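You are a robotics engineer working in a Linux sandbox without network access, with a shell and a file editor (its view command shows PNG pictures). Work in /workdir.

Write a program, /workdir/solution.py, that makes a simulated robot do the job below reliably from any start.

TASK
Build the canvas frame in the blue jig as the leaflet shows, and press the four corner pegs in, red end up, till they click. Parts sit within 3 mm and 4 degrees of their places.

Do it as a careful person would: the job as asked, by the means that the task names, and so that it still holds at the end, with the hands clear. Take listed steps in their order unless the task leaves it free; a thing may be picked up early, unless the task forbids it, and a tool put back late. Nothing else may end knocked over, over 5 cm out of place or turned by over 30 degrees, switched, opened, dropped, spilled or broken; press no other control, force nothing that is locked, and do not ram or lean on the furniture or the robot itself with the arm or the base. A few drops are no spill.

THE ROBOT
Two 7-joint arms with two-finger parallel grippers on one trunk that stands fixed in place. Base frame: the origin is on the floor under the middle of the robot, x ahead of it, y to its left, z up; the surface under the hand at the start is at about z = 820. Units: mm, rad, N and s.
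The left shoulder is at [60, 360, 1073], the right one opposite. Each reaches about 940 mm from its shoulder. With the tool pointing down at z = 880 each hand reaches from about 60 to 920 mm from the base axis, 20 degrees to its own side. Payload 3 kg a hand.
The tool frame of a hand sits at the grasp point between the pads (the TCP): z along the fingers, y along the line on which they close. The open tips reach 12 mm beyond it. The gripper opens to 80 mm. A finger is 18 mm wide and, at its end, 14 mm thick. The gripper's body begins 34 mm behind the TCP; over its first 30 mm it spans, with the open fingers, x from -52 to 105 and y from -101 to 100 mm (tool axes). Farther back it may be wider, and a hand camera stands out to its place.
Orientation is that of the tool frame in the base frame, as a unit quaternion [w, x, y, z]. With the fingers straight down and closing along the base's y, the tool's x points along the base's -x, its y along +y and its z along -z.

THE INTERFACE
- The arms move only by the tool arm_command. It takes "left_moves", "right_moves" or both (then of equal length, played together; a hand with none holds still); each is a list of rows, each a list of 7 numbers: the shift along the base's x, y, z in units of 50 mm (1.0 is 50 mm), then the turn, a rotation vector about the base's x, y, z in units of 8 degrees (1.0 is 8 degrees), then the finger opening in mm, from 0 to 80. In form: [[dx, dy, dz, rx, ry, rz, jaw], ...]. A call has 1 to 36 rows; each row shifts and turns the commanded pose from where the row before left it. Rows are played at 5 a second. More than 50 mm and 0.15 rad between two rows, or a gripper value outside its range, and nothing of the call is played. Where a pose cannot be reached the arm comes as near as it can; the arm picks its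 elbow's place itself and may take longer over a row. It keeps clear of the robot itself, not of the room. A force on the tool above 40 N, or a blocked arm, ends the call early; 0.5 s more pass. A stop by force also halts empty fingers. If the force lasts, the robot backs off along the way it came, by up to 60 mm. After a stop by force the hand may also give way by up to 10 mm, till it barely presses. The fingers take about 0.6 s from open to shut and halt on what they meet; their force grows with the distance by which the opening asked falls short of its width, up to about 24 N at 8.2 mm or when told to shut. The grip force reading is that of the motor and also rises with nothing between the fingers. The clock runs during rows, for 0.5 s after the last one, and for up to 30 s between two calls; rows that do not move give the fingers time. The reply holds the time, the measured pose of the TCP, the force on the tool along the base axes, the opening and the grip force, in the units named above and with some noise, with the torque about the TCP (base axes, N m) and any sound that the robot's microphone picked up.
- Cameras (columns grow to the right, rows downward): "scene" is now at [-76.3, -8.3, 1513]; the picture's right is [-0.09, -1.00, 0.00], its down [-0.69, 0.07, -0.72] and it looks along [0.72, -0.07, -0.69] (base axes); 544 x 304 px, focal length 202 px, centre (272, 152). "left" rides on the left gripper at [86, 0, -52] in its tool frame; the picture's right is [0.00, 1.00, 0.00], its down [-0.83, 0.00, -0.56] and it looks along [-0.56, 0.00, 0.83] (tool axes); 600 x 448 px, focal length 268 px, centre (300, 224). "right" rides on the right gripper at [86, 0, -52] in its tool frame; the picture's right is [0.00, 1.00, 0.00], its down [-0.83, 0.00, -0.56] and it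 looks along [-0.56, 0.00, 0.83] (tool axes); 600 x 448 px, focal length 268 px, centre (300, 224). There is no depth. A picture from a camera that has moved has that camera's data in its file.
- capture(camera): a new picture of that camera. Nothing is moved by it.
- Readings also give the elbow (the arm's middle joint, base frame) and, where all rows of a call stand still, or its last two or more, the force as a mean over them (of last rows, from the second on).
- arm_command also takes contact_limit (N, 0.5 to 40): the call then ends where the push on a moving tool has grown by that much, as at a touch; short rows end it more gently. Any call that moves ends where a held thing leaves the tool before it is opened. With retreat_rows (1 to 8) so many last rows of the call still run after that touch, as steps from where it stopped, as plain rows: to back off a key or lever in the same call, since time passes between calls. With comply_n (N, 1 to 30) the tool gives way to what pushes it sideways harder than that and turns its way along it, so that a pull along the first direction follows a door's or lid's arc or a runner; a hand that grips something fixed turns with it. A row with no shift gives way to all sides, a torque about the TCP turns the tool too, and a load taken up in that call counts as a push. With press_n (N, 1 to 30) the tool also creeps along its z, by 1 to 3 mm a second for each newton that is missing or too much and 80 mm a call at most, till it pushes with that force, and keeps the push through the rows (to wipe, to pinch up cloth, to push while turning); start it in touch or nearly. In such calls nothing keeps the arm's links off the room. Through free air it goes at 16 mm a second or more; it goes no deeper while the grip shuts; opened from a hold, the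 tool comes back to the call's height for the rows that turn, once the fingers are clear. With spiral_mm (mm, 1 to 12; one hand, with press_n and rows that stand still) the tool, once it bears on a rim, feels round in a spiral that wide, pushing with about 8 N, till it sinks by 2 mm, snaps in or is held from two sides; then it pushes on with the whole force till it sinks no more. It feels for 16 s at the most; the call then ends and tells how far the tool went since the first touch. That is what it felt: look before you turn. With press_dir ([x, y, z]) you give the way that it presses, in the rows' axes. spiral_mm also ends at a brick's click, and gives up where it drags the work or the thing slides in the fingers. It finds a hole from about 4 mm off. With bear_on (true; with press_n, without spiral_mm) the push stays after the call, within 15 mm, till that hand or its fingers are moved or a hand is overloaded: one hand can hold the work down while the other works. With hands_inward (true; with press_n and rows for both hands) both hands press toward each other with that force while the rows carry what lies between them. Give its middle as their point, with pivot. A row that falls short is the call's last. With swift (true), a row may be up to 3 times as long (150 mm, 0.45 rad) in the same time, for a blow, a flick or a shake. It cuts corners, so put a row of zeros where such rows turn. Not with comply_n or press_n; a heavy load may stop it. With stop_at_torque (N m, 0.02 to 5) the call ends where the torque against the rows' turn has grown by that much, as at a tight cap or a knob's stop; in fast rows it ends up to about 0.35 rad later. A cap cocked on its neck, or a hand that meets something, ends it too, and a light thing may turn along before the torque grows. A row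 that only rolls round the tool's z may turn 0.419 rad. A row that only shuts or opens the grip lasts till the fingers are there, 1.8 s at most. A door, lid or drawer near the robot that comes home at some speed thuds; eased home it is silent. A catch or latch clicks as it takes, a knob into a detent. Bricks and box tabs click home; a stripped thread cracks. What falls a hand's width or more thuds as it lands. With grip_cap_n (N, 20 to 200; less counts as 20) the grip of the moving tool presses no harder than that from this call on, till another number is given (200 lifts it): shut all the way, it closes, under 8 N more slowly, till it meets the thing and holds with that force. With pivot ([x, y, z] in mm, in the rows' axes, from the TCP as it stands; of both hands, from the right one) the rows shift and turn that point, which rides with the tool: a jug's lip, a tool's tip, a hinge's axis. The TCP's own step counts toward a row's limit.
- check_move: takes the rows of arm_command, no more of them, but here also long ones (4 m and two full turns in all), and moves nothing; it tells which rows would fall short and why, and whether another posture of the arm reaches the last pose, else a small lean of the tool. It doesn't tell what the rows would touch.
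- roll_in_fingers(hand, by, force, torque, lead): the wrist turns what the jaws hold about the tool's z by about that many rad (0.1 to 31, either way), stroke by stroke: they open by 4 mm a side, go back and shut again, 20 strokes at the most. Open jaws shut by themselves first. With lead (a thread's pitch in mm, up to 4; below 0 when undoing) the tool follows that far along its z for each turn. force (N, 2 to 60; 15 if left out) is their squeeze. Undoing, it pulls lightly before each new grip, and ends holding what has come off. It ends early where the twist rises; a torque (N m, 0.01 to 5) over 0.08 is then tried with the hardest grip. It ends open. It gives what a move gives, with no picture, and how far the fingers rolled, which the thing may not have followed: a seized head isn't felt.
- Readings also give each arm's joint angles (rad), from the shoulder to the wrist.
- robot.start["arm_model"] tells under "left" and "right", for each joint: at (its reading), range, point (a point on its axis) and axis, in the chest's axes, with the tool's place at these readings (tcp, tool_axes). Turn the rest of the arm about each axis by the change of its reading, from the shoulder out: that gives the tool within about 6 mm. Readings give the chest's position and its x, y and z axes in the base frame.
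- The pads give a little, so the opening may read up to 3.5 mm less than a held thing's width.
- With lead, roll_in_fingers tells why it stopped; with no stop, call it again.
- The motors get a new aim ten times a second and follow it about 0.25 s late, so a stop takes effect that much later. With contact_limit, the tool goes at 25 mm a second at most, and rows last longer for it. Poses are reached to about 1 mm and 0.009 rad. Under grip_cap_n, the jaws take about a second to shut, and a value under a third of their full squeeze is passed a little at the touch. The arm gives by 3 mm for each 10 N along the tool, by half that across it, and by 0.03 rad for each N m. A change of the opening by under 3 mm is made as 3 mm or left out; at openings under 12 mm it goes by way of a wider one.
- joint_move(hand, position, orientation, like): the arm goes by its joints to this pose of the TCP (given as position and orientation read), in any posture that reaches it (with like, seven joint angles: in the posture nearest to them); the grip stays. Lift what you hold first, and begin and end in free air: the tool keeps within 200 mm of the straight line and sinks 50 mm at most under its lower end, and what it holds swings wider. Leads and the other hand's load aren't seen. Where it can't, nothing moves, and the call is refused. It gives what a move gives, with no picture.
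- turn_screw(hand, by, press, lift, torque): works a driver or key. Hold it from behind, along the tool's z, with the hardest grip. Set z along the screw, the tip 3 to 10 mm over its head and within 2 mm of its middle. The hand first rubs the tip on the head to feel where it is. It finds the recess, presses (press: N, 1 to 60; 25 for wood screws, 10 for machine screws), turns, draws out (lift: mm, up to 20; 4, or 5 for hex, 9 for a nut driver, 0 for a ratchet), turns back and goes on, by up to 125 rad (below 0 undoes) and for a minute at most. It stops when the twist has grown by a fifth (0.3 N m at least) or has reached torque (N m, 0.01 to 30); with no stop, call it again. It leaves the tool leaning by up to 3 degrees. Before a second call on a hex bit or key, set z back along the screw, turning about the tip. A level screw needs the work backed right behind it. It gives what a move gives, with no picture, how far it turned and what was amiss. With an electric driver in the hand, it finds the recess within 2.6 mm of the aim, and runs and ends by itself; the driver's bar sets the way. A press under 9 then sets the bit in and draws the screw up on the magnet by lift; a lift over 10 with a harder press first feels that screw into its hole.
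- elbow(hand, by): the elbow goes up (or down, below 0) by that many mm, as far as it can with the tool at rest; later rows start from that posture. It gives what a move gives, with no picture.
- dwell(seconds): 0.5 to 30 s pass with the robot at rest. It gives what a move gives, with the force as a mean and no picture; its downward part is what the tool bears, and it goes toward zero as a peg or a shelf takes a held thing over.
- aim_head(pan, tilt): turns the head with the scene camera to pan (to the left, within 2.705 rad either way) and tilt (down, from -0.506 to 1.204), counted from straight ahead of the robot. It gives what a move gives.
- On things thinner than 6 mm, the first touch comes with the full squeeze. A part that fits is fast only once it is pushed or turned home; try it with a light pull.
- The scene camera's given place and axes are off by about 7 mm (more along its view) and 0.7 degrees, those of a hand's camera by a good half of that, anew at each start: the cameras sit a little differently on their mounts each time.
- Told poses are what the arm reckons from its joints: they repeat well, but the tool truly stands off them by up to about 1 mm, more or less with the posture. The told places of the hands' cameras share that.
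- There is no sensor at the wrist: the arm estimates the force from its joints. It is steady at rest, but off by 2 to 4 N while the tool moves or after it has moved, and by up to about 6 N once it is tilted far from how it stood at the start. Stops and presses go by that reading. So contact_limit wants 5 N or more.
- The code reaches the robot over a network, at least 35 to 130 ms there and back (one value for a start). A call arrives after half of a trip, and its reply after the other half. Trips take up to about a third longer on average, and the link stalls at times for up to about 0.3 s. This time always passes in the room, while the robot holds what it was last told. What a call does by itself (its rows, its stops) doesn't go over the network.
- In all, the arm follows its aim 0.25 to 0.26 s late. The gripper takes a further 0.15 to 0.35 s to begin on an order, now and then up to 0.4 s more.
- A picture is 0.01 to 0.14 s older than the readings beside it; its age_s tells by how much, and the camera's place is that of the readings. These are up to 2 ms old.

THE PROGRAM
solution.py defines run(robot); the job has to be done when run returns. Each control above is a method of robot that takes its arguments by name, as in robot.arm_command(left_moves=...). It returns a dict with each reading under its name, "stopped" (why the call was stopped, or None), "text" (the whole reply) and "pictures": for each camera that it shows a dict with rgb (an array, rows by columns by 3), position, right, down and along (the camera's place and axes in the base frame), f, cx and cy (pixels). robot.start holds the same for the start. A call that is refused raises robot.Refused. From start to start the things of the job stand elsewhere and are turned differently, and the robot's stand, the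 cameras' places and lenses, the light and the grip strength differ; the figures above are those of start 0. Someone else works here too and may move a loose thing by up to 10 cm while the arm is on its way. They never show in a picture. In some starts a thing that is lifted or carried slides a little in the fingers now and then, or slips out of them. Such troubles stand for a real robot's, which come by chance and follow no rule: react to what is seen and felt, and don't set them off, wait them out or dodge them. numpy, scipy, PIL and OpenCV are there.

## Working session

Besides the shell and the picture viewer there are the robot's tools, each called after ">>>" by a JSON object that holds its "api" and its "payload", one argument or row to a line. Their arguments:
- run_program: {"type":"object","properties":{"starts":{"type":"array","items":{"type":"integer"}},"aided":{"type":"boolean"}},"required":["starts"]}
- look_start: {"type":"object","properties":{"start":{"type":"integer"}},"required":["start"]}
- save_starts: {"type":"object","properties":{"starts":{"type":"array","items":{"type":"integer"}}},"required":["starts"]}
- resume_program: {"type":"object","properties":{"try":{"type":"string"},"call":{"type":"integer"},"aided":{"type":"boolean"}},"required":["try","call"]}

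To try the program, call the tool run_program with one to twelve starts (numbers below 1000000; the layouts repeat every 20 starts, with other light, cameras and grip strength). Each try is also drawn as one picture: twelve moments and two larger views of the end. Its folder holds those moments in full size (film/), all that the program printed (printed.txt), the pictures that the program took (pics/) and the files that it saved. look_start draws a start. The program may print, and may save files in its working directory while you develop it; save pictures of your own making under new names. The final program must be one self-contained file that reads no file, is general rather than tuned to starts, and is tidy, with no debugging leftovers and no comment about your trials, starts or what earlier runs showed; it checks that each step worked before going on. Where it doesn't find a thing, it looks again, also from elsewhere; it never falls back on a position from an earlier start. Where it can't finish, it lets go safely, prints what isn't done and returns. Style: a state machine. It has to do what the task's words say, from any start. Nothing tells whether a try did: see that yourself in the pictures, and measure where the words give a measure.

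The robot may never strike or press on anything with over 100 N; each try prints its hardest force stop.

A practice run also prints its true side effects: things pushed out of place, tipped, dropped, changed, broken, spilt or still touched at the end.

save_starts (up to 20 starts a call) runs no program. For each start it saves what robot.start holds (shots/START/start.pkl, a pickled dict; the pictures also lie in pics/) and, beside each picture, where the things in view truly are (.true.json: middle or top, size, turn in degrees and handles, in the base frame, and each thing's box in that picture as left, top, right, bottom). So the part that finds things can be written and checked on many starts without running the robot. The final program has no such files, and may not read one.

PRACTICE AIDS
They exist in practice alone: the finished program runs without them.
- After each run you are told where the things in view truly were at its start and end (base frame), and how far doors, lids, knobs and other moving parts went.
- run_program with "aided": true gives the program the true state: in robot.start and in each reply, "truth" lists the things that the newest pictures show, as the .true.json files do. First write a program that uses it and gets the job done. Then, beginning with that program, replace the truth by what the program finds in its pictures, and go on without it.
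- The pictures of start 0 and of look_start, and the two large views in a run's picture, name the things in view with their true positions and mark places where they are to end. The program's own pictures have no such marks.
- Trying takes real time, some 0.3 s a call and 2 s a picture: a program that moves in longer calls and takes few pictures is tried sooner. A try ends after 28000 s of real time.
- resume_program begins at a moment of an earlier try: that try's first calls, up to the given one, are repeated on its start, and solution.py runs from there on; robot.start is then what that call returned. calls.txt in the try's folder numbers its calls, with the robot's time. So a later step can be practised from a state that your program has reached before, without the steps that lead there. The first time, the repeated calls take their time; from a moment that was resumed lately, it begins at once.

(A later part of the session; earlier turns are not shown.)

```bash
cd /workdir; cat src/e_grips.py src/f_job.py
```

```text
# ------------------------------------------------------------------- grips

MAX_LEAN = 8.0      # how far the hand leans along with a tilted part
BACK_LIMIT = 140.0  # the hand stays this near the jig's middle: things stand behind the board


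class Grip:
    """A way to take a part: the tool's pose in the part's axes, and the jaws' opening."""

    def __init__(self, hold, width, gap, cost):
        self.hold, self.width, self.cost = hold, width, cost
        self.opening = min(80.0, width + 2 * gap)
        self.release = min(80.0, width + 10)

    def tool_at(self, pose):
        """The tool's pose on a part, leaning with it no farther than is safe."""
        tool = pose @ self.hold
        axis = unit(np.cross(-tool.R[:, 2], UP))
        excess = max(angle_between(-tool.R[:, 2], UP) - MAX_LEAN, 0.0)
        return Pose(tool.t, turn(*axis * excess) @ tool.R)


def grips_for(shape):
    if shape.round:
        return [Grip(Pose((0, 0, 14 + TIP - depth), turn(z=yaw) @ DOWN), 12.0, gap, 12 - depth + 6 - gap)
                for yaw, depth, gap in product(range(0, 360, 30), (12, 8), (6, 3))]
    grips = [Grip(Pose((x, 0, 7), turn(z=yaw) @ DOWN), 2 * shape.half[1], gap, abs(x) / 5 + 9 - gap)
             for x, yaw, gap in product(span(75, 15), (0, 180), (9, 5, 2.5))]
    if shape is LONG:
        for grip in grips:
            grip.cost += 10
        grips += [Grip(Pose((x, 0, 13.2), turn(z=yaw) @ DOWN), 73.7, 4, 0)
                  for x, yaw in product((-50.45, 50.45), (-90, 90))]
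    return grips


def has_room(scene, part, pose, tool, opening):
    """Whether the open hand fits round a part in that pose."""
    points = tool(hand_points(opening))
    return (scene.jig.pose.local(points)[:, 0].max() < BACK_LIMIT
            and Body(part.shape, pose).distance(points).min() > 0.5
            and scene.clearance(points, part) > 1.5)


def placing(scene, shape, pose, grip):
    """Of the poses that look like this one, that which leaves the hand least turned."""
    straight = scene.jig.pose.R @ DOWN
    return max(same_looking(shape, pose), key=lambda p: np.trace(straight.T @ p.R @ grip.hold.R))


def can_place(scene, arm, part, pose, grip):
    pose = placing(scene, part.shape, pose, grip)
    tool = grip.tool_at(pose)
    return arm.can_take(tool) and has_room(scene, part, pose, tool, grip.release)


def choose_grip(scene, arms, part, goal, barred=()):
    """The best arm and grip for a part, or None; best are those that also suit its goal."""
    straight, options = scene.jig.pose.R @ DOWN, []
    for arm, grip in product(arms, grips_for(part.shape)):
        tool = grip.tool_at(part.pose)
        if arm.can_take(tool) and not any(np.abs(tool.twist_to(b)).max() < 4 for b in barred):
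            twist = np.linalg.norm(rotation_vector(straight.T @ tool.R))
            stretch = max(arm.stretch(tool.t), arm.stretch(placing(scene, part.shape, goal, grip)(grip.hold.t)))
            options.append((grip.cost + twist / 10 + stretch / 50, arm, grip, tool))
    makeshift = None
    for _, arm, grip, tool in sorted(options, key=lambda option: option[0]):
        suits = can_place(scene, arm, part, goal, grip)
        if (suits or not makeshift) and has_room(scene, part, part.pose, tool, grip.opening):
            if suits:
                return arm, grip
            makeshift = arm, grip
    return makeshift


def resting_place(scene, arms, arm, part, grip, goal):
    """A free place to put a part down, from which some arm can take it to its goal."""
    jig, shape = scene.jig.pose, part.shape
    if shape.round:
        places = [scene.aim(slot) for slot in scene.slots if slot.shape.round and not slot.part]
    else:
        places = [jig @ Pose((x, side * y, shape.half[2] - FLOOR), turn(z=yaw))
                  for x, y, side, yaw in product(span(75, 25), range(170, 380, 15), (1, -1), (0, 90))]
    places.sort(key=lambda place: np.linalg.norm(place.t - part.pose.t))
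    for place in places:
        points = place(shape.cloud)
        on_board = (np.abs(jig.local(points))[:, :2] < (105, 395)).all()
        free = shape.round or on_board and min(b.distance(points).min() for b in scene.besides(part)) > 22
        onward = any(max(a.stretch(place.t), a.stretch(goal.t)) < REACH - 5 for a in arms)
        if free and onward and can_place(scene, arm, part, place, grip):
            return place
    return None


def choose_drag(scene, arms, part, goal):
    """A bar to drag aside and its shift, such that the part can be gripped; or None."""
    near = [bar for bar in scene.loose() if not bar.shape.round
            and (bar is part or bar.distance(part.points()).min() < 25)]
    for length, bar, way in product((15, 25, 40), near, ((0, 1, 0), (0, -1, 0), (1, 0, 0), (-1, 0, 0))):
        start = bar.pose
        shift = length * unit(start.R @ way * (1, 1, 0))
        path = np.vstack([bar.points() + shift * share for share in (0.3, 0.6, 1.0)])
        gap = min(body.distance(path).min() for body in scene.besides(bar))
        on_board = (np.abs(scene.jig.pose.local(start.t + shift))[:2] < (95, 385)).all()
        bar.pose = start.shifted(shift)
        works = gap > 1 and on_board and choose_grip(scene, arms, part, goal)
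        bar.pose = start
        if works:
            return bar, shift
    return None


# ----------------------------------------------------------- state machine

SURFACE = 820.0     # roughly the height of the table
TRAVEL = 65.0       # the TCP of an empty hand above the jig's floor
HOVER = {LONG: 17.0, BRACE: 12.5, SHORT: 12.5, PEG: 22.0}   # a part above its seat, just clear
MAX_TRIES = 9       # for one slot


class State(Enum):
    FIND_JIG = auto()
    CALIBRATE = auto()
    CHOOSE = auto()
    SEARCH = auto()
    APPROACH = auto()
    MAKE_ROOM = auto()
    GRASP = auto()
    CARRY = auto()
    INSERT = auto()
    SET_DOWN = auto()
    RELEASE = auto()
    PRESS = auto()
    RECOVER = auto()
    INSPECT = auto()
    FINISH = auto()
    END = auto()


class Dropped(Exception):
    """The part has left the fingers."""


class Stuck(Exception):
    """The job can't go on."""


class Job:
    """Each state is the method of its name, which returns the next state."""

    def __init__(self, robot):
        self.arms = [Arm(robot, "right"), Arm(robot, "left")]
        self.scene = Scene()
        self.arm = None         # the arm at work; the other one rests
        self.slot = None        # the slot that is being filled
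        self.part = None        # the part for it,
        self.grip = None        # how that is taken,
        self.held = None        # its pose in the tool's axes while it is held,
        self.goal = None        # and where it is to be put down
        self.barred = []        # tool poses at which the fingers met something
        self.hint = None        # where a missing part was last
        self.inspections = 0

    def run(self):
        state = State.FIND_JIG
        while state is not State.END:
            try:
                state = getattr(self, state.name.lower())()
            except Dropped:
                state = State.RECOVER
            except Stuck as reason:
                print(f"Stopping: {reason}.")
                state = State.FINISH

    # Moving about

    def use(self, arm):
        """Makes an arm the one at work, and sends the other to rest."""
        for other in self.arms:
            if other is not arm and self.arm in (other, None):
                self.park(other)
        self.arm = arm

    def park(self, arm):
        if self.scene.jig:
            arm.rise(self.scene.floor + 2 * TRAVEL)
        arm.move(arm.rest)

    def travel(self, goal, opening=None):
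        """Takes the empty hand to a pose, over everything on the board."""
        arm, safe = self.arm, self.scene.floor + TRAVEL
        far = np.linalg.norm((goal.t - arm.tool.t)[:2]) > 15
        if far:
            arm.rise(safe)
        if opening is not None:
            arm.opening = float(opening)
        if far and goal.t[2] < safe:
            arm.move(goal.at_height(safe))
        return arm.move(goal)

    def look_from(self, spot, height, yaw=0.0, pitch=0.0):
        """Takes a picture from above a spot, or from as near it as the hand may go."""
        arm, jig = self.arm, self.scene.jig.pose
        x, y, _ = jig.local(spot)
        place = jig((min(x, 40.0), y, height))
        place[:2] -= unit((place - arm.shoulder)[:2]) * max(arm.stretch(place) - REACH + 25, 0)
        self.travel(Pose(place, jig.R @ turn(z=yaw * arm.outward) @ turn(y=pitch) @ DOWN), 80)
        return arm.look()

    def scan(self, spot, thorough):
        self.use(min(self.arms, key=lambda arm: arm.stretch(spot) - 60 * (arm is self.arm)))
        views = [self.look_from(spot, 150, yaw) for yaw in (-35, 0)]
        self.scene.take_stock(views, spot, thorough)

    def holding(self):
        return self.held is not None and self.arm.width > 0.6 * self.grip.width

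    def bring(self, tool, speed):
        """Moves the hand with the part in it."""
        arrived = self.arm.move(tool, speed)
        if not self.holding():
            raise Dropped
        return arrived

    def lower(self, tool, force):
        """Lowers the held part till it touches; gives its pose then."""
        self.arm.feel(tool, force)
        if not self.holding():
            raise Dropped
        return self.arm.tool @ self.held

    def see_held(self, view):
        """Finds how the part lies in the fingers now; False if the picture doesn't tell."""
        shape, tool, held = self.part.shape, view.tool, self.held
        t, R = offspring(tool, twists_within((6, 0, 8, 0, 9, 0), (2, 1, 2, 1, 1.5, 1)))
        axes = np.abs(held.R.T)
        doubt = np.r_[axes @ (2, 0.7, 3), axes @ (1.5, 3, 1.0)]
        poses = [tool @ held] + search(shape, [view], (t + R @ held.t, R @ held.R), doubt / 2, 2)
        merit, seen = best_fit(shape, poses, [view], doubt, tool @ held)
        if merit >= SURE:
            self.held = tool.inverse() @ seen.pose
        self.part.pose = tool @ self.held
        return merit >= SURE

    def sight(self):
        """Looks at the held part and the frame; gives its goal as the arm reckons places."""
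        view = self.arm.look()
        self.see_held(view)
        reckoned = view.pose
        self.scene.register(view)
        goal = self.scene.aim(self.slot) if self.goal is None else self.goal
        return reckoned @ view.pose.inverse() @ placing(self.scene, self.part.shape, goal, self.grip)

    # States

    def find_jig(self):
        if self.scene.find_jig([arm.look() for arm in self.arms], SURFACE):
            return State.CALIBRATE
        for arm, (x, y) in product(self.arms, ((520, 150), (420, 300), (620, 100))):
            self.use(arm)
            arm.move(Pose((x, y * arm.outward, SURFACE + 350), DOWN))
            if self.scene.find_jig([arm.look()], SURFACE):
                return State.CALIBRATE
        raise Stuck("the jig was not found")

    def calibrate(self):
        """Looks at the jig from several sides with each hand, then at the parts on its side."""
        scene, earlier = self.scene, []
        stations = [(-25, 135, 0, 0), (-25, 135, 45, 0), (-25, 135, -60, 0), (10, 140, 0, 25), (0, 55, 0, 0)]
        for arm in self.arms:
            self.use(arm)
            for offset in (0, 12, -12):
                views = [self.look_from(scene.jig.pose((x + offset, offset, 0)), *rest)
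                         for x, *rest in stations]
                if scene.calibrate(views, earlier):
                    break
            else:
                raise Stuck(f"the {arm.side} camera's pictures don't fit the jig")
            earlier += views
            arm.mount = Body(None, arm.mount.pose)
            self.scan(scene.jig.pose((-15, 265 * arm.outward, 0)), False)
        return State.CHOOSE

    def choose(self):
        """Takes up the first step of the leaflet that is not done."""
        scene = self.scene
        for slot in scene.slots:
            slot.part = slot.part or next((p for p in scene.loose() if scene.sits_in(slot, p)), None)
            slot.done = slot.done or bool(slot.part) and not slot.shape.round
            if not slot.done:
                break
        else:
            return State.INSPECT
        self.slot = slot
        slot.tries += 1
        if slot.tries > MAX_TRIES:
            raise Stuck(f"the {slot.name} would not go in")
        if slot.part:
            return State.PRESS
        parts = [part for part in scene.loose() if part.shape is slot.shape]
        if not parts or self.hint is not None:
            return State.SEARCH
        self.part = min(parts, key=lambda part: np.linalg.norm(part.pose.t - scene.jig.pose.t))
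        return State.APPROACH

    def search(self):
        """Looks for what is missing: where it was last, then all over the board."""
        scene, hint, self.hint = self.scene, self.hint, None
        spots = [scene.jig.pose((x, y, 0)) for x in (-15, -130) for y in (0, 150, -150, 290, -290)]
        if hint is not None:
            spots = [hint] + sorted(spots, key=lambda spot: np.linalg.norm(spot - hint))
        for spot in spots:
            self.scan(spot, True)
            if not scene.missing():
                break
        if not any(part.shape is self.slot.shape for part in scene.loose()):
            raise Stuck(f"no {self.slot.shape.name} was found")
        return State.CHOOSE

    def approach(self):
        """Comes down over the part, looking at it again and again."""
        scene, part, views = self.scene, self.part, []
        for height in (75, 30, 30, 30):
            choice = choose_grip(scene, self.arms, part, scene.aim(self.slot), self.barred)
            if not choice:
                return State.MAKE_ROOM
            arm, self.grip = choice
            self.use(arm)
            before = self.grip.tool_at(part.pose)
            self.travel(before.shifted(height * UP), self.grip.opening)
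            views = views[-1:] + [arm.look()]
            if not scene.follow(part, views):
                break
            tool = self.grip.tool_at(part.pose)
            if (len(views) > 1 and np.linalg.norm((tool.t - before.t)) < 2.5
                    and has_room(scene, part, part.pose, tool, self.grip.opening)):
                return State.GRASP
        self.hint = part.pose.t
        scene.forget(part)
        return State.SEARCH

    def make_room(self):
        """Drags a bar aside under the shut fingers, so that they fit round the part."""
        scene = self.scene
        choice = choose_drag(scene, self.arms, self.part, scene.aim(self.slot))
        self.hint, self.barred = self.part.pose.t, []
        if choice:
            bar, shift = choice
            self.use(min(self.arms, key=lambda arm: arm.stretch(bar.pose.t)))
            top = bar.pose((0, 0, 0 if bar.shape is LONG else 9))
            touch = Pose(top + TIP * UP, scene.jig.pose.R @ DOWN)
            self.travel(touch.shifted(20 * UP), 0)
            self.arm.feel(touch.shifted(-6 * UP), 6)
            self.arm.play(shift, speed=15, press_n=6)
        return State.SEARCH

    def grasp(self):
        arm, grip, part = self.arm, self.grip, self.part
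        tool = grip.tool_at(part.pose)
        arm.move(tool.shifted(20 * UP))
        arm.feel(tool, 10)
        if arm.tool.t[2] < tool.t[2] + 2.5:
            arm.set_opening(0)
            if -3.5 < arm.width - grip.width < 7:
                self.held = tool.inverse() @ part.pose
                return State.CARRY
            arm.set_opening(grip.opening)
        self.barred.append(tool)
        self.hint = part.pose.t
        return State.SEARCH

    def carry(self):
        """Lifts the part and takes it, low and slowly, to its slot or to a place to regrip it."""
        scene, arm, grip, part = self.scene, self.arm, self.grip, self.part
        self.bring(arm.tool.shifted(22 * UP), 50)
        self.see_held(arm.look())
        goal, self.goal = scene.aim(self.slot), None
        crooked = np.linalg.norm(rotation_vector(self.held.R @ grip.hold.R)) > MAX_LEAN
        crooked = crooked or arm.width > grip.width + 1
        if crooked or not can_place(scene, arm, part, goal, grip):
            goal = self.goal = resting_place(scene, self.arms, arm, part, grip, goal)
            if goal is None:
                raise Stuck(f"there is no place to regrip the {part.shape.name}")
        start, end = arm.tool, grip.tool_at(placing(scene, part.shape, goal, grip))
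        swing = rotation_vector(end.R @ start.R.T)
        for height in start.t[2] + np.arange(0, 80, 4):
            path = [Pose(start.t + share * (end.t - start.t), turn(*share * swing) @ start.R)
                    for share in np.linspace(0, 1, 25)]
            points = np.vstack([(p.at_height(height) @ self.held)(part.shape.cloud) for p in path])
            if scene.clearance(points, part) > 9:
                break
        if height > start.t[2]:
            self.bring(start.at_height(height), 50)
        self.bring(end.at_height(height), 60 if part.shape.round else 100)
        return State.INSERT if self.goal is None or part.shape.round else State.SET_DOWN

    def align(self):
        """Brings the held part squarely over its goal; gives that goal."""
        for _ in range(4):
            goal = self.sight()
            above = goal.shifted(HOVER[self.part.shape] * UP)
            misses = above(self.part.shape.cloud) - self.part.points()
            if (np.abs(misses).max(0) < (0.8, 0.8, 2.0)).all():
                break
            self.bring(above @ self.held.inverse(), 50)
        self.bring(above.shifted(-1.5 * UP) @ self.held.inverse(), 50)
        return goal

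    def insert(self):
        arm, shape = self.arm, self.part.shape
        for _ in range(4):
            goal = self.align()
            depth = goal.t[2] + (11.0 if shape.round else 2.0)
            seat = self.lower(goal.shifted(-3 * UP) @ self.held.inverse(), 8)
            if seat.t[2] > depth:
                arm.play((0, 0, 0), press_n=9, spiral_mm=3)
                seat = arm.tool @ self.held
            if seat.t[2] <= depth:
                break
            self.bring(goal.shifted((HOVER[shape] + 2) * UP) @ self.held.inverse(), 50)
        else:
            return State.SET_DOWN
        if shape is LONG:
            arm.play(self.scene.jig.pose.R[:, 0] * 1.5 * np.sign(self.slot.pose.t[0]), speed=10)
        return State.RELEASE

    def set_down(self):
        self.lower(self.arm.tool.shifted(-70 * UP), 6)
        return State.RELEASE

    def release(self):
        """Lets go, and looks at where the part has come to lie."""
        scene, arm, part = self.scene, self.arm, self.part
        part.pose, self.held, self.barred = arm.tool @ self.held, None, []
        arm.set_opening(self.grip.release)
        arm.move(Pose(arm.tool.t + 45 * UP, arm.tool.R))
        view = arm.look()
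        scene.register(view)
        if scene.follow(part, [view], (1, 1, 4, 3, 3, 1) if part.shape.round else (2, 2, 2, 3, 2, 2)):
            return State.CHOOSE
        scene.forget(part)
        self.hint = part.pose.t
        return State.SEARCH

    def press(self):
        """Presses a peg home with the tips of the shut fingers."""
        scene, slot = self.scene, self.slot
        peg, home = slot.part, scene.aim(slot)
        self.use(min(self.arms, key=lambda arm: arm.stretch(home.t) - 400 * (
            arm is self.arm and arm.stretch(home.t) <= REACH)))
        arm, lever = self.arm, (PEG.half[2] + TIP) * UP
        above = Pose(peg.pose.t + lever + 8 * UP, scene.jig.pose.R @ DOWN)
        self.travel(above.shifted(12 * UP), 0)
        arm.move(above)
        for force in (22, 32):
            arm.feel(above.at_height(home.t[2] - 6).shifted(lever), force)
            depth = arm.tool.t[2] - lever[2] - home.t[2]
            clicked = "snap" in arm.reading["text"]
            arm.move(above)
            if clicked:
                break
        slot.done = clicked or abs(depth) < 2
        peg.pose = home.shifted(max(depth, 0) * UP)
        if not slot.done:
            scene.forget(peg)
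            self.hint = home.t
            return State.SEARCH
        return State.CHOOSE

    def recover(self):
        """Waits for a part that has slipped out to come to rest."""
        self.hint, self.held = (self.arm.tool @ self.held).t, None
        self.scene.forget(self.part)
        self.arm.wait(1.0)
        self.arm.rise(self.scene.floor + TRAVEL + 15)
        return State.SEARCH

    def inspect(self):
        """Looks the finished frame over."""
        scene = self.scene
        self.inspections += 1
        views = [self.look_from(scene.jig.pose((-20, 0, 0)), 120, yaw) for yaw in (-30, 0)]
        for view in views:
            scene.register(view)
        for slot in scene.slots:
            part = slot.part
            seen = scene.follow(part, views, (1, 1, 2, 1, 1, 1))
            if not (seen and scene.sits_in(slot, part) and scene.misfit(slot, part)[0][2] < 3):
                scene.forget(part)
                self.hint = part.pose.t
        if self.hint is None or self.inspections > 2:
            return State.FINISH
        self.scan(self.hint, True)
        self.hint = None
        return State.CHOOSE

    def finish(self):
        """Lets go of anything held, takes the hands away and tells what is not done."""
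        if self.holding():
            self.arm.feel(self.arm.tool.shifted(-80 * UP), 6)
            self.arm.set_opening(self.grip.release)
        for arm in self.arms:
            self.park(arm)
        undone = [slot.name for slot in self.scene.slots if not slot.done]
        print("Not done: " + ", ".join(undone) + "." if undone else "The frame is built and pegged.")
        return State.END


def run(robot):
    Job(robot).run()
```

```bash
cd /workdir; cat dev/mk.sh dev/debug.py dev/debug2.py dev/lib.py
```

```text
#!/bin/bash
cd /workdir
if [ "$1" = final ]; then cat src/*.py > solution.py; else cat src/*.py dev/debug.py dev/debug2.py "$@" > solution.py; fi
python3 -m py_compile solution.py && (python3 -m pyflakes solution.py 2>/dev/null | grep -v redefinition | head)


# ======== development only
import pickle, time as _time
np.set_printoptions(suppress=True, linewidth=200, precision=1)
_OUT = open('out.txt', 'w'); _LOG = []; _NOW = {'t': 0, 'truth': []}
def note(*a): _OUT.write(f"[{_NOW['t']:.0f}] " + ' '.join(map(str, a)) + '\n'); _OUT.flush()
class _Spy:
    def __init__(s, robot): s.r = robot; s.start = robot.start; s.Refused = robot.Refused; s.n = 0
    def __getattr__(s, name):
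        def call(**kw):
            r = getattr(s.r, name)(**kw); s.n += 1
            _NOW['t'] = r.get('time', _NOW['t']); _NOW['truth'] = r.get('truth', _NOW['truth']); _NOW['n'] = s.n
            if name == 'capture': _NOW['pic'] = r['pictures'][kw['camera']]
            else:
                extra = [l[:70] for l in r['text'].split('\n') if not l.startswith(('left', 'right', 'chest', 'time', 'head pan', 'stops so far', 'stopped: the force on the tool changed', 'force, mean'))]
                if extra: note('   call', s.n, *extra)
            return r
        return call
_look = Arm.look
def _spy_look(self):
    v = _look(self); v.index = len(_LOG)
    _LOG.append(dict(hand=self.side, pic=_NOW['pic'], tool=(v.tool.t, v.tool.R), opening=v.opening, truth=_NOW['truth'], t=_NOW['t'], call=_NOW['n'], tag=_NOW.get('state', ''), mount=(self.mount.pose.t, self.mount.pose.R)))
    return v
Arm.look = _spy_look
def _save(): pickle.dump(_LOG, open('log.pkl', 'wb'))
def _rel(job, p): return np.round(p - (job.scene.jig.pose.t if job.scene.jig else 0), 1)
def _true(job, shape=None, near=None):
    key = {'long bar': 'long', 'short bar': 'short', 'cross brace': 'brace', 'peg': 'peg'}
    T = [t for t in _NOW['truth'] if any(k in t['name'] for k in ([key[shape.name]] if shape else key.values())) and 'rack' not in t['name']]
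    if near is not None: T = sorted(T, key=lambda t: np.linalg.norm(np.array(t['centre']) - near))[:1]
    return ' '.join(f"{t['name'].split()[0 if 'peg' not in t['name'] else 1][:2]}{_rel(job, np.array(t['centre'])).round().astype(int)}y{t['yaw']:.0f}t{t['tilt']}" for t in T)
_JOB = []
def _wrap(cls, name, after):
    f = getattr(cls, name)
    def g(self, *a, **k):
        r = f(self, *a, **k); after(self, r, *a, **k); return r
    setattr(cls, name, g)
for _s in State:
    if _s is State.END: continue
    def _mk(name, f):
        def g(self):
            _NOW['state'] = name
            if name != 'choose': note(name.upper(), self.slot.name if self.slot else '', self.arm.side[0] if self.arm else '', f"#{_NOW.get('n')} pic{len(_LOG)}")
            return f(self)
        return g
    setattr(Job, _s.name.lower(), _mk(_s.name.lower(), getattr(Job, _s.name.lower())))
def _desc(b): return f"{b.shape.name[:5]} {_rel(_JOB[0], b.pose.t)} y{b.pose.yaw:.1f} t{b.pose.tilt:.1f}"
_bf = best_fit
def best_fit(*a, **k):
    r = _bf(*a, **k); _NOW['merit'] = r[0]; _NOW['fit'] = r[1]; return r
_wrap(Scene, 'follow', lambda s, r, part, views, *a: note('  follow', r, _desc(part), f"m{_NOW['merit']:.2f}", '|', _true(_JOB[0], part.shape, part.pose.t)))
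_wrap(Scene, 'discover', lambda s, r, shape, views, spot, th: note('  discover', r, th, _desc(_NOW['fit']) if _NOW['fit'] else shape.name, f"m{_NOW['merit']:.2f}", '|', _true(_JOB[0], shape, _NOW['fit'].pose.t) if r else ''))
_wrap(Scene, 'calibrate', lambda s, r, views, e: note('  calib', r, s.jig.pose.t, round(s.jig.pose.yaw, 2), np.round([support(s.jig, [v]) for v in views], 2).tolist()))
_wrap(Job, 'see_held', lambda j, r, view: note('  held', r, f"m{_NOW['merit']:.2f}", (j.held @ j.grip.hold).t + j.grip.hold.R @ np.zeros(3), rotation_vector(j.held.R @ j.grip.hold.R), 'w', j.arm.width))
_wrap(Job, 'sight', lambda j, r: note('  sight miss', (r.t - j.part.pose.t), rotation_vector(r.R @ j.part.pose.R.T), 'goal', _rel(j, r.t)))
_wrap(Job, 'lower', lambda j, r, tool, f: note('  lowered', _rel(j, r.t), 'tool miss', tool.t - j.arm.tool.t, rotation_vector(tool.R @ j.arm.tool.R.T), 'F', j.arm.reading[j.arm.side + '_force'], '|', _true(j, j.part.shape, r.t)))
_wrap(Job, 'press', lambda j, r: note('  pressed', j.slot.done, _desc(j.slot.part) if j.slot.part else None))
_wrap(Job, 'inspect', lambda j, r: note('  END', _true(j)))
_wrap(Job, 'search', lambda j, r: note('  ALL', _true(j)))
_print = print
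def print(*a): note('PRINT', *a); _print(*a)
def run(robot):
    job = Job(_Spy(robot)); _JOB.append(job)
    try: job.run()
    except Exception:
        import traceback; note(traceback.format_exc()); raise
    finally: _save()
import pickle,sys,time,glob
for f in sorted(glob.glob('/workdir/src/[ab]_*.py')): exec(compile(open(f).read(),f,'exec'))
np.set_printoptions(suppress=True,linewidth=200,precision=2)
def qmat(q): return Rotation.from_quat([q[1],q[2],q[3],q[0]]).as_matrix()
def tool_of(r,h): return Pose(r[h+'_position'],qmat(r[h+'_orientation']))
def new_mount(pic,tool):
    R=np.array([pic['right'],pic['down'],pic['along']]).T
    return Body(None,Pose((pic['position']-tool.t)@R),MOUNT_DOUBT)
def draw(view,bodies,s=2,screens=()):
    im=cv2.resize((255*(view.rgb/255.)**.7*(0.6+0.4*view.clear[...,None])).astype(np.uint8),None,fx=s,fy=s,interpolation=cv2.INTER_CUBIC)
    for b in bodies:
        m=Match(b,view,list(bodies)+list(screens),2.0)
        for (u,v),w,o in zip((view.project(b.pose(m.local))+.5)*s-.5,m.weights,m.offsets):
            cv2.circle(im,(int(round(u)),int(round(v))),1,(0,255,0) if w>.3 and abs(o)<.9 else (255,0,255),-1)
    return np.ascontiguousarray(im[::-1,::-1])
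def mont(ims,cols,out='/workdir/view/m.png'):
    h=max(i.shape[0] for i in ims); w=max(i.shape[1] for i in ims)
    ims=[np.pad(i,((0,h-i.shape[0]),(0,w-i.shape[1]),(0,0))) for i in ims]
    while len(ims)%cols: ims.append(np.zeros_like(ims[0]))
    cv2.imwrite(out,np.vstack([np.hstack(ims[i:i+cols]) for i in range(0,len(ims),cols)])[:,:,::-1])
def flat_seeds(centre,rx,ry,step,yaws):
    g=grid(span(rx,step),span(ry,step),yaws)
    return np.c_[g[:,:2],0*g[:,0]]+centre,Rotation.from_rotvec(g[:,2:]*UP,degrees=True).as_matrix()
def load(run):
    L=pickle.load(open(f'/workdir/runs/{run}/log.pkl','rb'))
    mounts={}
    for l in L:
        if l['hand'] not in mounts: mounts[l['hand']]=Body(None,Pose(*l['mount']),MOUNT_DOUBT)
    return L,mounts
def mkview(l,mount=None):
    if mount is None: mount=Body(None,Pose(*l['mount']),None)
    return View(l['pic'],Pose(*l['tool']),l['opening'],mount)
def jig_truth(L):
    for l in L:
        for t in l['truth']:
            if 'jig' in t['name']: return np.array(t['centre'])*[1,1,0]+[0,0,852]
```

```bash
cd /workdir; wc runs/009_start4/out.txt; sed -n 1,400p runs/009_start4/out.txt | cut -c1-210 | grep -v "discover False" | head -190
```

```text
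  474  6681 37405 runs/009_start4/out.txt
[0] FIND_JIG   #2 pic0
[0] CALIBRATE   #4 pic2
[19]   calib True [570.8 -99.8 850.5] -0.07 [0.75, 0.74, 0.8, 0.8, 0.68]
[26]   discover True False short [   0.1 -189.6    2.8] y-0.2 t0.8 m0.86 | sh[   0 -190    4]y0t0
[26]   discover True False peg [-96.  -98.8   0.7] y-0.0 t2.0 m0.52 | pe[ 80 189  10]y-90t0
[48]   calib True [570.8 -99.8 850.7] -0.07 [0.77, 0.81, 0.76, 0.79, 0.64]
[55]   discover True False long  [-78.3 268.1   3.2] y-90.1 t0.8 m0.82 | lo[-78 268   4]y-90t0
[55]   discover True False long  [ -3.1 268.1   3.1] y-90.1 t0.6 m0.80 | lo[ -3 268   4]y-90t0
[55] APPROACH far long bar l #36 pic16
[66]   follow True long  [ -3.1 267.8   2.9] y-90.1 t0.3 m0.75 | lo[ -3 268   4]y-90t0
[67]   follow True long  [ -3.1 267.9   3. ] y-90.1 t0.3 m0.71 | lo[ -3 268   4]y-90t0
[67] GRASP far long bar r #41 pic18
[73] CARRY far long bar r #44 pic18
[75]   held False m0.31 [-0. -0. -0.] [-0.  0. -0.] w 73.0
[80] INSERT far long bar r #48 pic19
[80]   held False m0.38 [-0. -0. -0.] [-0.  0. -0.] w 73.0
[80]   sight miss [  0.    0.5 -24. ] [-0.3 -0.1  0.2] goal [74.1  0.2  8.9]
[82]   held False m0.37 [-0. -0. -0.] [-0.  0. -0.] w 73.0
[82]   sight miss [  0.3   0.2 -17.2] [0.3 0.1 0.2] goal [74.   0.2  8.8]
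[86]    call 53 stopped in row 9 (right hand): the force on the tool changed by as muc
[86]   lowered [73.5  0.5  9.4] tool miss [ 0.3 -0.3 -3.8] [ 0.1  0.1 -0.2] F [-1.4, -2.6, 1.0] | lo[74  1 10]y-90t0
[87] RELEASE far long bar r #54 pic21
[90]   follow True long  [74.6  0.3  9.2] y-90.0 t0.1 m0.77 | lo[74  1 10]y-90t0
[90] APPROACH near long bar r #57 pic22
[97]   follow True long  [-78.1 267.9   3.1] y-90.1 t0.4 m0.64 | lo[-78 268   4]y-90t0
[99]   follow True long  [-78.  267.8   3.2] y-90.1 t1.0 m0.55 | lo[-78 268   4]y-90t0
[99] GRASP near long bar l #63 pic24
[104] CARRY near long bar l #66 pic24
[106]   held True m0.48 [ -8.5  -0.3 -10.5] [0.6 4.1 0.8] w 73.0
[110] INSERT near long bar l #69 pic25
[110]   held False m0.30 [ -8.5  -0.3 -10.5] [0.6 4.1 0.8] w 73.0
[110]   sight miss [ -7.   -0.6 -27. ] [ 0.7 -4.5  0.8] goal [-74.   -0.2   8.9]
[114]   held False m0.19 [ -8.5  -0.3 -10.5] [0.6 4.1 0.8] w 73.0
[114]   sight miss [ -0.2   0.8 -20.5] [0.5 0.1 0.2] goal [-73.5  -0.1   9.1]
[118]   held False m0.18 [ -8.5  -0.3 -10.5] [0.6 4.1 0.8] w 73.0
[118]   sight miss [ -0.3   0.9 -20.3] [0.5 0.1 0.3] goal [-73.5  -0.    9.2]
[120]    call 80 stopped in row 2 (left hand): the force on the tool passed its limit a
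[120]   held False m0.19 [ -8.5  -0.3 -10.5] [0.6 4.1 0.8] w 73.0
[120]   sight miss [  0.1   0.8 -20.2] [0.5 0.  0.3] goal [-73.4  -0.2   9.3]
[128]    call 87 stopped in row 2 (left hand): the force on the tool passed its limit a
[129]    call 88 stopped in row 3 (left hand): the force on the tool changed by as much
[129]   lowered [-72.2  -1.1  29.6] tool miss [ -1.3   0.9 -22.8] [0.6 0.1 0.1] F [-1.6, 0.6, -0.7] | lo[-79  -1  18]y-89t1
[137]    call 89 the left tool went since the first touch: [5.5, -0.1, -7.8] stopped in row 2 (left hand): it sank and bears again, or is held from
[138]   held False m0.21 [ -8.5  -0.3 -10.5] [0.6 4.1 0.8] w 73.0
[138]   sight miss [ -1.    0.2 -20.3] [ 0.5  0.1 -0.2] goal [-73.2  -0.3   9.1]
[142]   held False m0.24 [ -8.5  -0.3 -10.5] [0.6 4.1 0.8] w 73.0
[142]   sight miss [ -1.4   0.4 -19.6] [ 0.2 -0.1 -0.4] goal [-73.3  -0.3   9.2]
[146]   held False m0.24 [ -8.5  -0.3 -10.5] [0.6 4.1 0.8] w 73.0
[146]   sight miss [ -1.2   0.4 -19.7] [ 0.3  0.1 -0.3] goal [-73.4  -0.2   9.1]
[148]    call 101 stopped in row 3 (left hand): the force on the tool passed its limit a
[148]   held False m0.20 [ -8.5  -0.3 -10.5] [0.6 4.1 0.8] w 73.2
[148]   sight miss [ -1.3   0.4 -19.5] [ 0.2 -0.1 -0.4] goal [-73.5  -0.3   9.2]
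[157]    call 109 stopped in row 2 (left hand): the force on the tool passed its limit a
[157]   lowered [-72.1  -0.8  28.5] tool miss [ -1.    0.5 -22.4] [-0.1  0.3 -0.4] F [-1.7, -1.9, 0.9] | lo[-78   0  17]y-88t1
[166]    call 110 the left tool went since the first touch: [3.8, 0.5, -7.4] stopped in row 2 (left hand): it sank and bears again, or is held from
[167]   held False m0.25 [ -8.5  -0.3 -10.5] [0.6 4.1 0.8] w 73.0
[167]   sight miss [ -0.9   0.9 -20.5] [ 0.   0.2 -0. ] goal [-73.5  -0.2   9.3]
[171]   held False m0.23 [ -8.5  -0.3 -10.5] [0.6 4.1 0.8] w 73.0
[171]   sight miss [ -1.    0.6 -19.8] [ 0.3 -0.  -0. ] goal [-73.7  -0.3   9.2]
[175]   held False m0.26 [ -8.5  -0.3 -10.5] [0.6 4.1 0.8] w 73.0
[175]   sight miss [ -1.2   0.5 -19.5] [ 0.1  0.  -0.2] goal [-73.7  -0.2   9.1]
[178]    call 122 stopped in row 3 (left hand): the force on the tool passed its limit a
[178]   held False m0.28 [ -8.5  -0.3 -10.5] [0.6 4.1 0.8] w 73.0
[178]   sight miss [ -1.1   0.4 -19.3] [-0.  -0.  -0.4] goal [-73.8  -0.2   9.2]
[186]    call 130 stopped in row 2 (left hand): the force on the tool passed its limit a
[186]   lowered [-72.9  -0.6  28.6] tool miss [ -0.6   0.5 -22.5] [-0.   0.1 -0.3] F [-3.0, -0.4, 1.0] | lo[-78   0  17]y-89t1
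[192]    call 131 the left tool went since the first touch: [4.1, 0.7, -7.5] stopped in row 2 (left hand): it sank and bears again, or is held from
[193]   held False m0.26 [ -8.5  -0.3 -10.5] [0.6 4.1 0.8] w 73.0
[193]   sight miss [ -0.8   0.6 -19.9] [ 0.2 -0.1  0.1] goal [-73.9  -0.1   9.2]
[197]   held False m0.23 [ -8.5  -0.3 -10.5] [0.6 4.1 0.8] w 73.0
[197]   sight miss [ -0.7   0.4 -19.6] [ 0.1  0.1 -0.3] goal [-73.8  -0.2   9.3]
[201]   held False m0.22 [ -8.5  -0.3 -10.5] [0.6 4.1 0.8] w 73.0
[201]   sight miss [ -0.7   0.4 -19.5] [ 0.1 -0.1 -0.2] goal [-73.8  -0.1   9.2]
[205]    call 144 stopped in row 3 (left hand): the force on the tool passed its limit a
[205]   held False m0.25 [ -8.5  -0.3 -10.5] [0.6 4.1 0.8] w 73.2
[205]   sight miss [ -0.7   0.4 -19.3] [-0.  -0.1 -0.3] goal [-73.9  -0.2   9.4]
[214]    call 152 stopped in row 3 (left hand): the force on the tool changed by as much
[214]   lowered [-72.8  -0.8  26. ] tool miss [ -0.7   0.8 -21.1] [-1.6 -0.1 -0.5] F [-1.8, -0.1, 3.7] | lo[-78   0  14]y-88t2
[220]    call 153 the left tool went since the first touch: [4.6, 1.2, -6.5] stopped in row 2 (left hand): it sank and bears again, or is held from
[221] SET_DOWN near long bar l #154 pic41
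[222]    call 155 stopped in row 3 (left hand): the force on the tool changed by as much
[222]   lowered [-73.6  -0.3  28.8] tool miss [ -0.1   0.  -69.9] [0. 0. 0.] F [-1.2, -1.1, -1.2] | lo[-79   0  17]y-89t0
[222] RELEASE near long bar l #155 pic41
[225]   follow False long  [-73.6  -0.3  28.8] y-90.3 t0.2 m0.16 | lo[-77   0  14]y-88t17
[225] SEARCH near long bar l #158 pic42
[236]   follow True short [  -0.1 -190.3    2.6] y0.1 t0.6 m0.61 | sh[   0 -190    4]y0t0
[236]   follow False peg [-96.  -98.7   0.5] y-0.0 t2.0 m0.25 | pe[ 80 189   9]y-90t0
[236]   discover True False long  [-76.4   0.4  13.2] y-88.3 t16.7 m0.69 | lo[-77   0  14]y-88t17
[249]   follow True long  [-76.5   0.1  13.6] y-88.4 t16.4 m0.80 | lo[-77   0  14]y-88t17
[261]   follow True long  [-76.6   0.4  13.4] y-88.4 t16.9 m0.71 | lo[-77   0  14]y-88t17
[261]   discover True True cross [57.7  6.2 27.3] y-89.6 t6.3 m0.53 | cr[   0 -265    4]y0t0
[261]   discover True True peg [ 74.2 -19.   13.9] y-0.1 t7.2 m0.60 | pe[ 80 189   9]y-90t0
[273]   follow True short [   0.3 -190.3    2.6] y-0.1 t0.5 m0.75 | sh[   0 -190    4]y0t0
[285]   follow True long  [-76.7  -0.1  12.7] y-88.6 t16.3 m0.76 | lo[-77   0  14]y-88t17
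[297]   follow True short [  -0.3 -190.1    3.4] y-0.1 t1.3 m0.77 | sh[   0 -190    4]y0t0
[297]   follow True long  [-76.3   0.7  12.9] y-88.4 t16.3 m0.76 | lo[-77   0  14]y-88t17
[297]   follow True cross [60.1 -2.2 24.5] y-89.8 t7.2 m0.51 | cr[   0 -265    4]y0t0
[297]   follow False peg [ 74.2 -19.   13.9] y-0.1 t7.2 m0.28 | pe[ 80 189   9]y-90t0
[307]   follow True cross [59.4  3.6 24.8] y-89.3 t6.6 m0.50 | cr[   0 -265    4]y0t0
[318]   follow True short [   0.4 -189.7    3.1] y-0.1 t0.7 m0.81 | sh[   0 -190    4]y0t0
[318]   follow True cross [60.9 -8.6 19. ] y-90.3 t6.7 m0.62 | cr[   0 -265    4]y0t0
[318]   discover True False short [  -0.3 -340.     3.6] y-0.1 t0.2 m0.78 | sh[   0 -340    4]y0t0
[324]   follow True short [  -0.2 -189.8    3.2] y-0.0 t0.5 m0.84 | sh[   0 -190    4]y0t0
[324]   follow True short [  -0.5 -339.8    3.4] y-0.1 t0.2 m0.79 | sh[   0 -340    4]y0t0
[331]   follow True cross [63.9  8.4 14.8] y-88.3 t7.1 m0.65 | cr[   0 -265    4]y0t0
[331]   discover True False peg [-44.1 420.5  -0.6] y-0.0 t2.0 m0.45 | pe[ 80 345   9]y-90t0
[336]   follow False peg [-44.1 420.5  -0.6] y-0.0 t2.0 m0.27 | pe[ 80 345   9]y-90t0
[336]   discover True False peg [-78.2 454.1   5.2] y0.4 t11.3 m0.47 | pe[ 80 345   9]y-90t0
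[336]   ALL lo[-77   0  14]y-88t17 sh[   0 -190    4]y0t0 lo[73  0 10]y-90t0 sh[   0 -340    4]y0t0 cr[   0 -265    4]y0t0 pe[ 80 345   9]y-90t0 pe[ 80 293   9]y-90t0 pe[ 80 241   9]y-90t0 pe[ 80 189   9]y-90t0
[336] APPROACH near long bar l #207 pic64
[344]   follow True long  [-76.7  -1.9  16.3] y-88.3 t12.0 m0.64 | lo[-77   0  14]y-88t17
[346]   follow True long  [-76.7  -1.3  14.4] y-88.3 t14.8 m0.56 | lo[-77   0  14]y-88t17
[346] GRASP near long bar r #212 pic66
[351] CARRY near long bar r #215 pic66
[353]   held True m0.46 [-0.2 -1.1  0.5] [-7.6 -0.4 -0. ] w 31.2
[356] INSERT near long bar r #219 pic67
[356]   held True m0.53 [-0.1 -1.1  0.5] [-7.7 -0.4 -0. ] w 31.2
[356]   sight miss [  0.8   0.1 -30.6] [-0.3 -7.5  0.1] goal [-74.    0.2   9. ]
[358]   held True m0.59 [-0.1 -1.1  0.6] [-7.6 -0.3 -0. ] w 31.2
[358]   sight miss [ -1.   -0.2 -16.6] [-0.2 -0.2 -0.2] goal [-74.7  -0.2   9.4]
[359]   held True m0.58 [-0.3 -1.1  0.7] [-7.7 -0.2  0. ] w 31.2
[359]   sight miss [ -0.2   0.1 -16.4] [0.2 0.3 0.3] goal [-74.5  -0.2   9.4]
[361]   held True m0.59 [-0.3 -1.2  0.8] [-7.7 -0.3  0.1] w 31.2
[361]   sight miss [ -0.2   0.1 -16.9] [-0.  -0.3 -0.1] goal [-74.6  -0.1   9.3]
[365]    call 228 stopped in row 8 (right hand): the force on the tool changed by as muc
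[365]   lowered [-74.9  -0.1   9.6] tool miss [ 0.2  0.  -3.3] [ 0.1 -0.3  0.1] F [-0.2, -1.1, 2.0] | lo[-75   1  10]y-90t1
[366] RELEASE near long bar r #229 pic71
[369]   follow True long  [-74.6   0.2   9. ] y-90.1 t0.2 m0.72 | lo[-75   1  10]y-90t0
[369] APPROACH cross brace r #232 pic72
[369] MAKE_ROOM cross brace r #232 pic72
[369] SEARCH cross brace r #232 pic72
[376]   follow False cross [63.9  8.4 14.8] y-88.3 t7.1 m0.40 | cr[   0 -265    4]y0t0
[376]   discover True True cross [ 55.  -13.3  40.5] y-90.4 t28.6 m0.48 | cr[   0 -265    4]y0t0
[384]   follow False cross [ 55.  -13.3  40.5] y-90.4 t28.6 m0.37 | cr[   0 -265    4]y0t0
[392]   discover True True cross [113.6 176.2   8.6] y-87.6 t43.4 m0.45 | cr[   0 -265    4]y0t0
[392]   discover True True peg [-98.4 -24.9   7.4] y-0.2 t7.4 m0.53 | pe[ 80 189   9]y-90t0
[401]   follow True short [  -0.2 -190.     2.9] y-0.1 t0.6 m0.75 | sh[   0 -190    4]y0t0
[401]   follow True peg [-97.  -32.6   6. ] y0.1 t6.9 m0.40 | pe[ 80 189   9]y-90t0
[401]   discover True True peg [-97.  -83.   -3.3] y0.0 t3.7 m0.45 | pe[ 80 189   9]y-90t0
[407]   follow True short [   0.1 -190.7    2.7] y-0.0 t1.2 m0.76 | sh[   0 -190    4]y0t0
[407]   follow False peg [-97.  -32.6   6. ] y0.1 t6.9 m0.12 | pe[ 80 189   9]y-90t0
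[407]   follow False peg [-97.  -83.   -3.3] y0.0 t3.7 m0.29 | pe[ 80 189   9]y-90t0
[425]   follow True short [   0.  -190.2    3. ] y-0.1 t1.4 m0.77 | sh[   0 -190    4]y0t0
[425]   follow True short [   0.6 -341.     2. ] y0.1 t1.5 m0.76 | sh[   0 -340    4]y0t0
[425]   follow False cross [113.6 176.2   8.6] y-87.6 t43.4 m0.18 | cr[   0 -265    4]y0t0
[425]   discover True False cross [   0.2 -265.1    3.2] y0.1 t1.4 m0.76 | cr[   0 -265    4]y0t0
[434]   discover True True peg [-53.8 446.5  32.4] y-0.0 t5.1 m0.46 | pe[ 80 345   9]y-90t0
[442]   follow True short [  -0.1 -190.     3.8] y0.0 t0.4 m0.84 | sh[   0 -190    4]y0t0
[442]   follow True short [  -0.3 -339.9    3.9] y-0.1 t0.7 m0.78 | sh[   0 -340    4]y0t0
[442]   follow True cross [  -0.2 -264.8    3.9] y-0.0 t1.5 m0.83 | cr[   0 -265    4]y0t0
[450]   follow False peg [-78.2 454.1   5.2] y0.4 t11.3 m0.26 | pe[ 80 345   9]y-90t0
[450]   follow False peg [-53.8 446.5  32.4] y-0.0 t5.1 m0.25 | pe[ 80 345   9]y-90t0
[458]   follow True short [   0.4 -189.6    3. ] y-0.1 t0.8 m0.83 | sh[   0 -190    4]y0t0
[458]   follow True short [  -0.8 -340.     3.9] y-0.1 t0.4 m0.78 | sh[   0 -340    4]y0t0
[458]   follow True cross [  -0.1 -264.8    3.5] y-0.1 t2.1 m0.85 | cr[   0 -265    4]y0t0
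[458]   ALL lo[-75   1  10]y-90t0 sh[   0 -190    4]y0t0 lo[73  0 10]y-90t0 sh[   0 -340    4]y0t0 cr[   0 -265    4]y0t0 pe[ 80 345   9]y-90t0 pe[ 80 293   9]y-90t0 pe[ 80 241   9]y-90t0 pe[ 80 189   9]y-90t0
[458] APPROACH cross brace r #283 pic94
[461]   follow True cross [  -0.2 -264.9    4.8] y-0.1 t1.7 m0.86 | cr[   0 -265    4]y0t0
[463]   follow True cross [  -0.3 -264.7    3.4] y-0.1 t1.9 m0.81 | cr[   0 -265    4]y0t0
[463] GRASP cross brace r #287 pic96
[469] CARRY cross brace r #290 pic96
[470]   held True m0.47 [0.2 0.2 0.5] [ 0.1 -0.5 -0. ] w 25.2
[476] INSERT cross brace r #294 pic97
[476]   held True m0.57 [0.6 0.2 0.8] [ 0.1 -0.2  0. ] w 25.2
[476]   sight miss [  0.6  -0.5 -28.1] [-0.   0.5 -0.3] goal [-1.1  0.3  9. ]
[478]   held True m0.56 [0.6 0.  1.6] [0.1 0.5 0.2] w 25.2
[478]   sight miss [  0.4   1.1 -11.6] [ 0.2 -0.8 -0.2] goal [-1.1  0.3  9.2]
[479]   held True m0.53 [1.1 0.  1.5] [0.  0.5 0.1] w 25.2
[479]   sight miss [  0.7  -0.8 -12.9] [-0.1 -0.   0.4] goal [-0.8  0.2  8.9]
[480]   held True m0.53 [0.6 0.  1.6] [-0.   0.5  0.2] w 25.2
[480]   sight miss [ -0.3   0.1 -12.5] [-0.1 -0.  -0.1] goal [-0.7  0.1  9. ]
[484]   lowered [-0.4  0.2  8. ] tool miss [-0.4 -0.  -2. ] [-0.3  0.1  0.1] F [-3.5, 1.5, 7.4] | cr[ 0  0 10]y0t0
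[484] RELEASE cross brace r #303 pic101
[487]   follow True cross [0.8 0.  9.7] y0.2 t0.4 m0.69 | cr[ 0  0 10]y0t0
[487] APPROACH left short bar r #306 pic102
[491]   follow True short [  -0.3 -189.9    3.7] y-0.1 t0.3 m0.84 | sh[   0 -190    4]y0t0
[492]   follow True short [  -0.3 -190.1    3.2] y-0.1 t0.5 m0.79 | sh[   0 -190    4]y0t0
[492] GRASP left short bar r #311 pic104
[498] CARRY left short bar r #314 pic104
[500]   held True m0.64 [0.6 0.  0. ] [0.1 0.  0.3] w 31.2
[506] INSERT left short bar r #318 pic105
[506]   held True m0.70 [ 0.7  0.1 -0.3] [ 0.2 -0.3  0.2] w 31.2
[506]   sight miss [ -0.2   0.1 -32.7] [0.1 0.8 0.1] goal [ -0.6 104.6   8.6]
[508]   held True m0.69 [ 0.6  0.1 -0.3] [-0.2 -0.2  0.2] w 31.2
[508]   sight miss [  0.2  -0.  -12.2] [ 0.2 -0.2  0.1] goal [ -0.5 104.6   8.8]
[511]    call 323 stopped in row 6 (right hand): the force on the tool changed by as muc
[511]   lowered [ -0.1 104.4   9.1] tool miss [-0.4  0.3 -3.4] [-0.3 -0.   0.1] F [0.5, -0.1, 2.8] | sh[  0 104  10]y0t0
[511] RELEASE left short bar r #323 pic107
[514]   follow True short [  0.8 104.6   9.5] y-0.1 t0.2 m0.84 | sh[  0 104  10]y0t0
[514] APPROACH right short bar r #326 pic108
```

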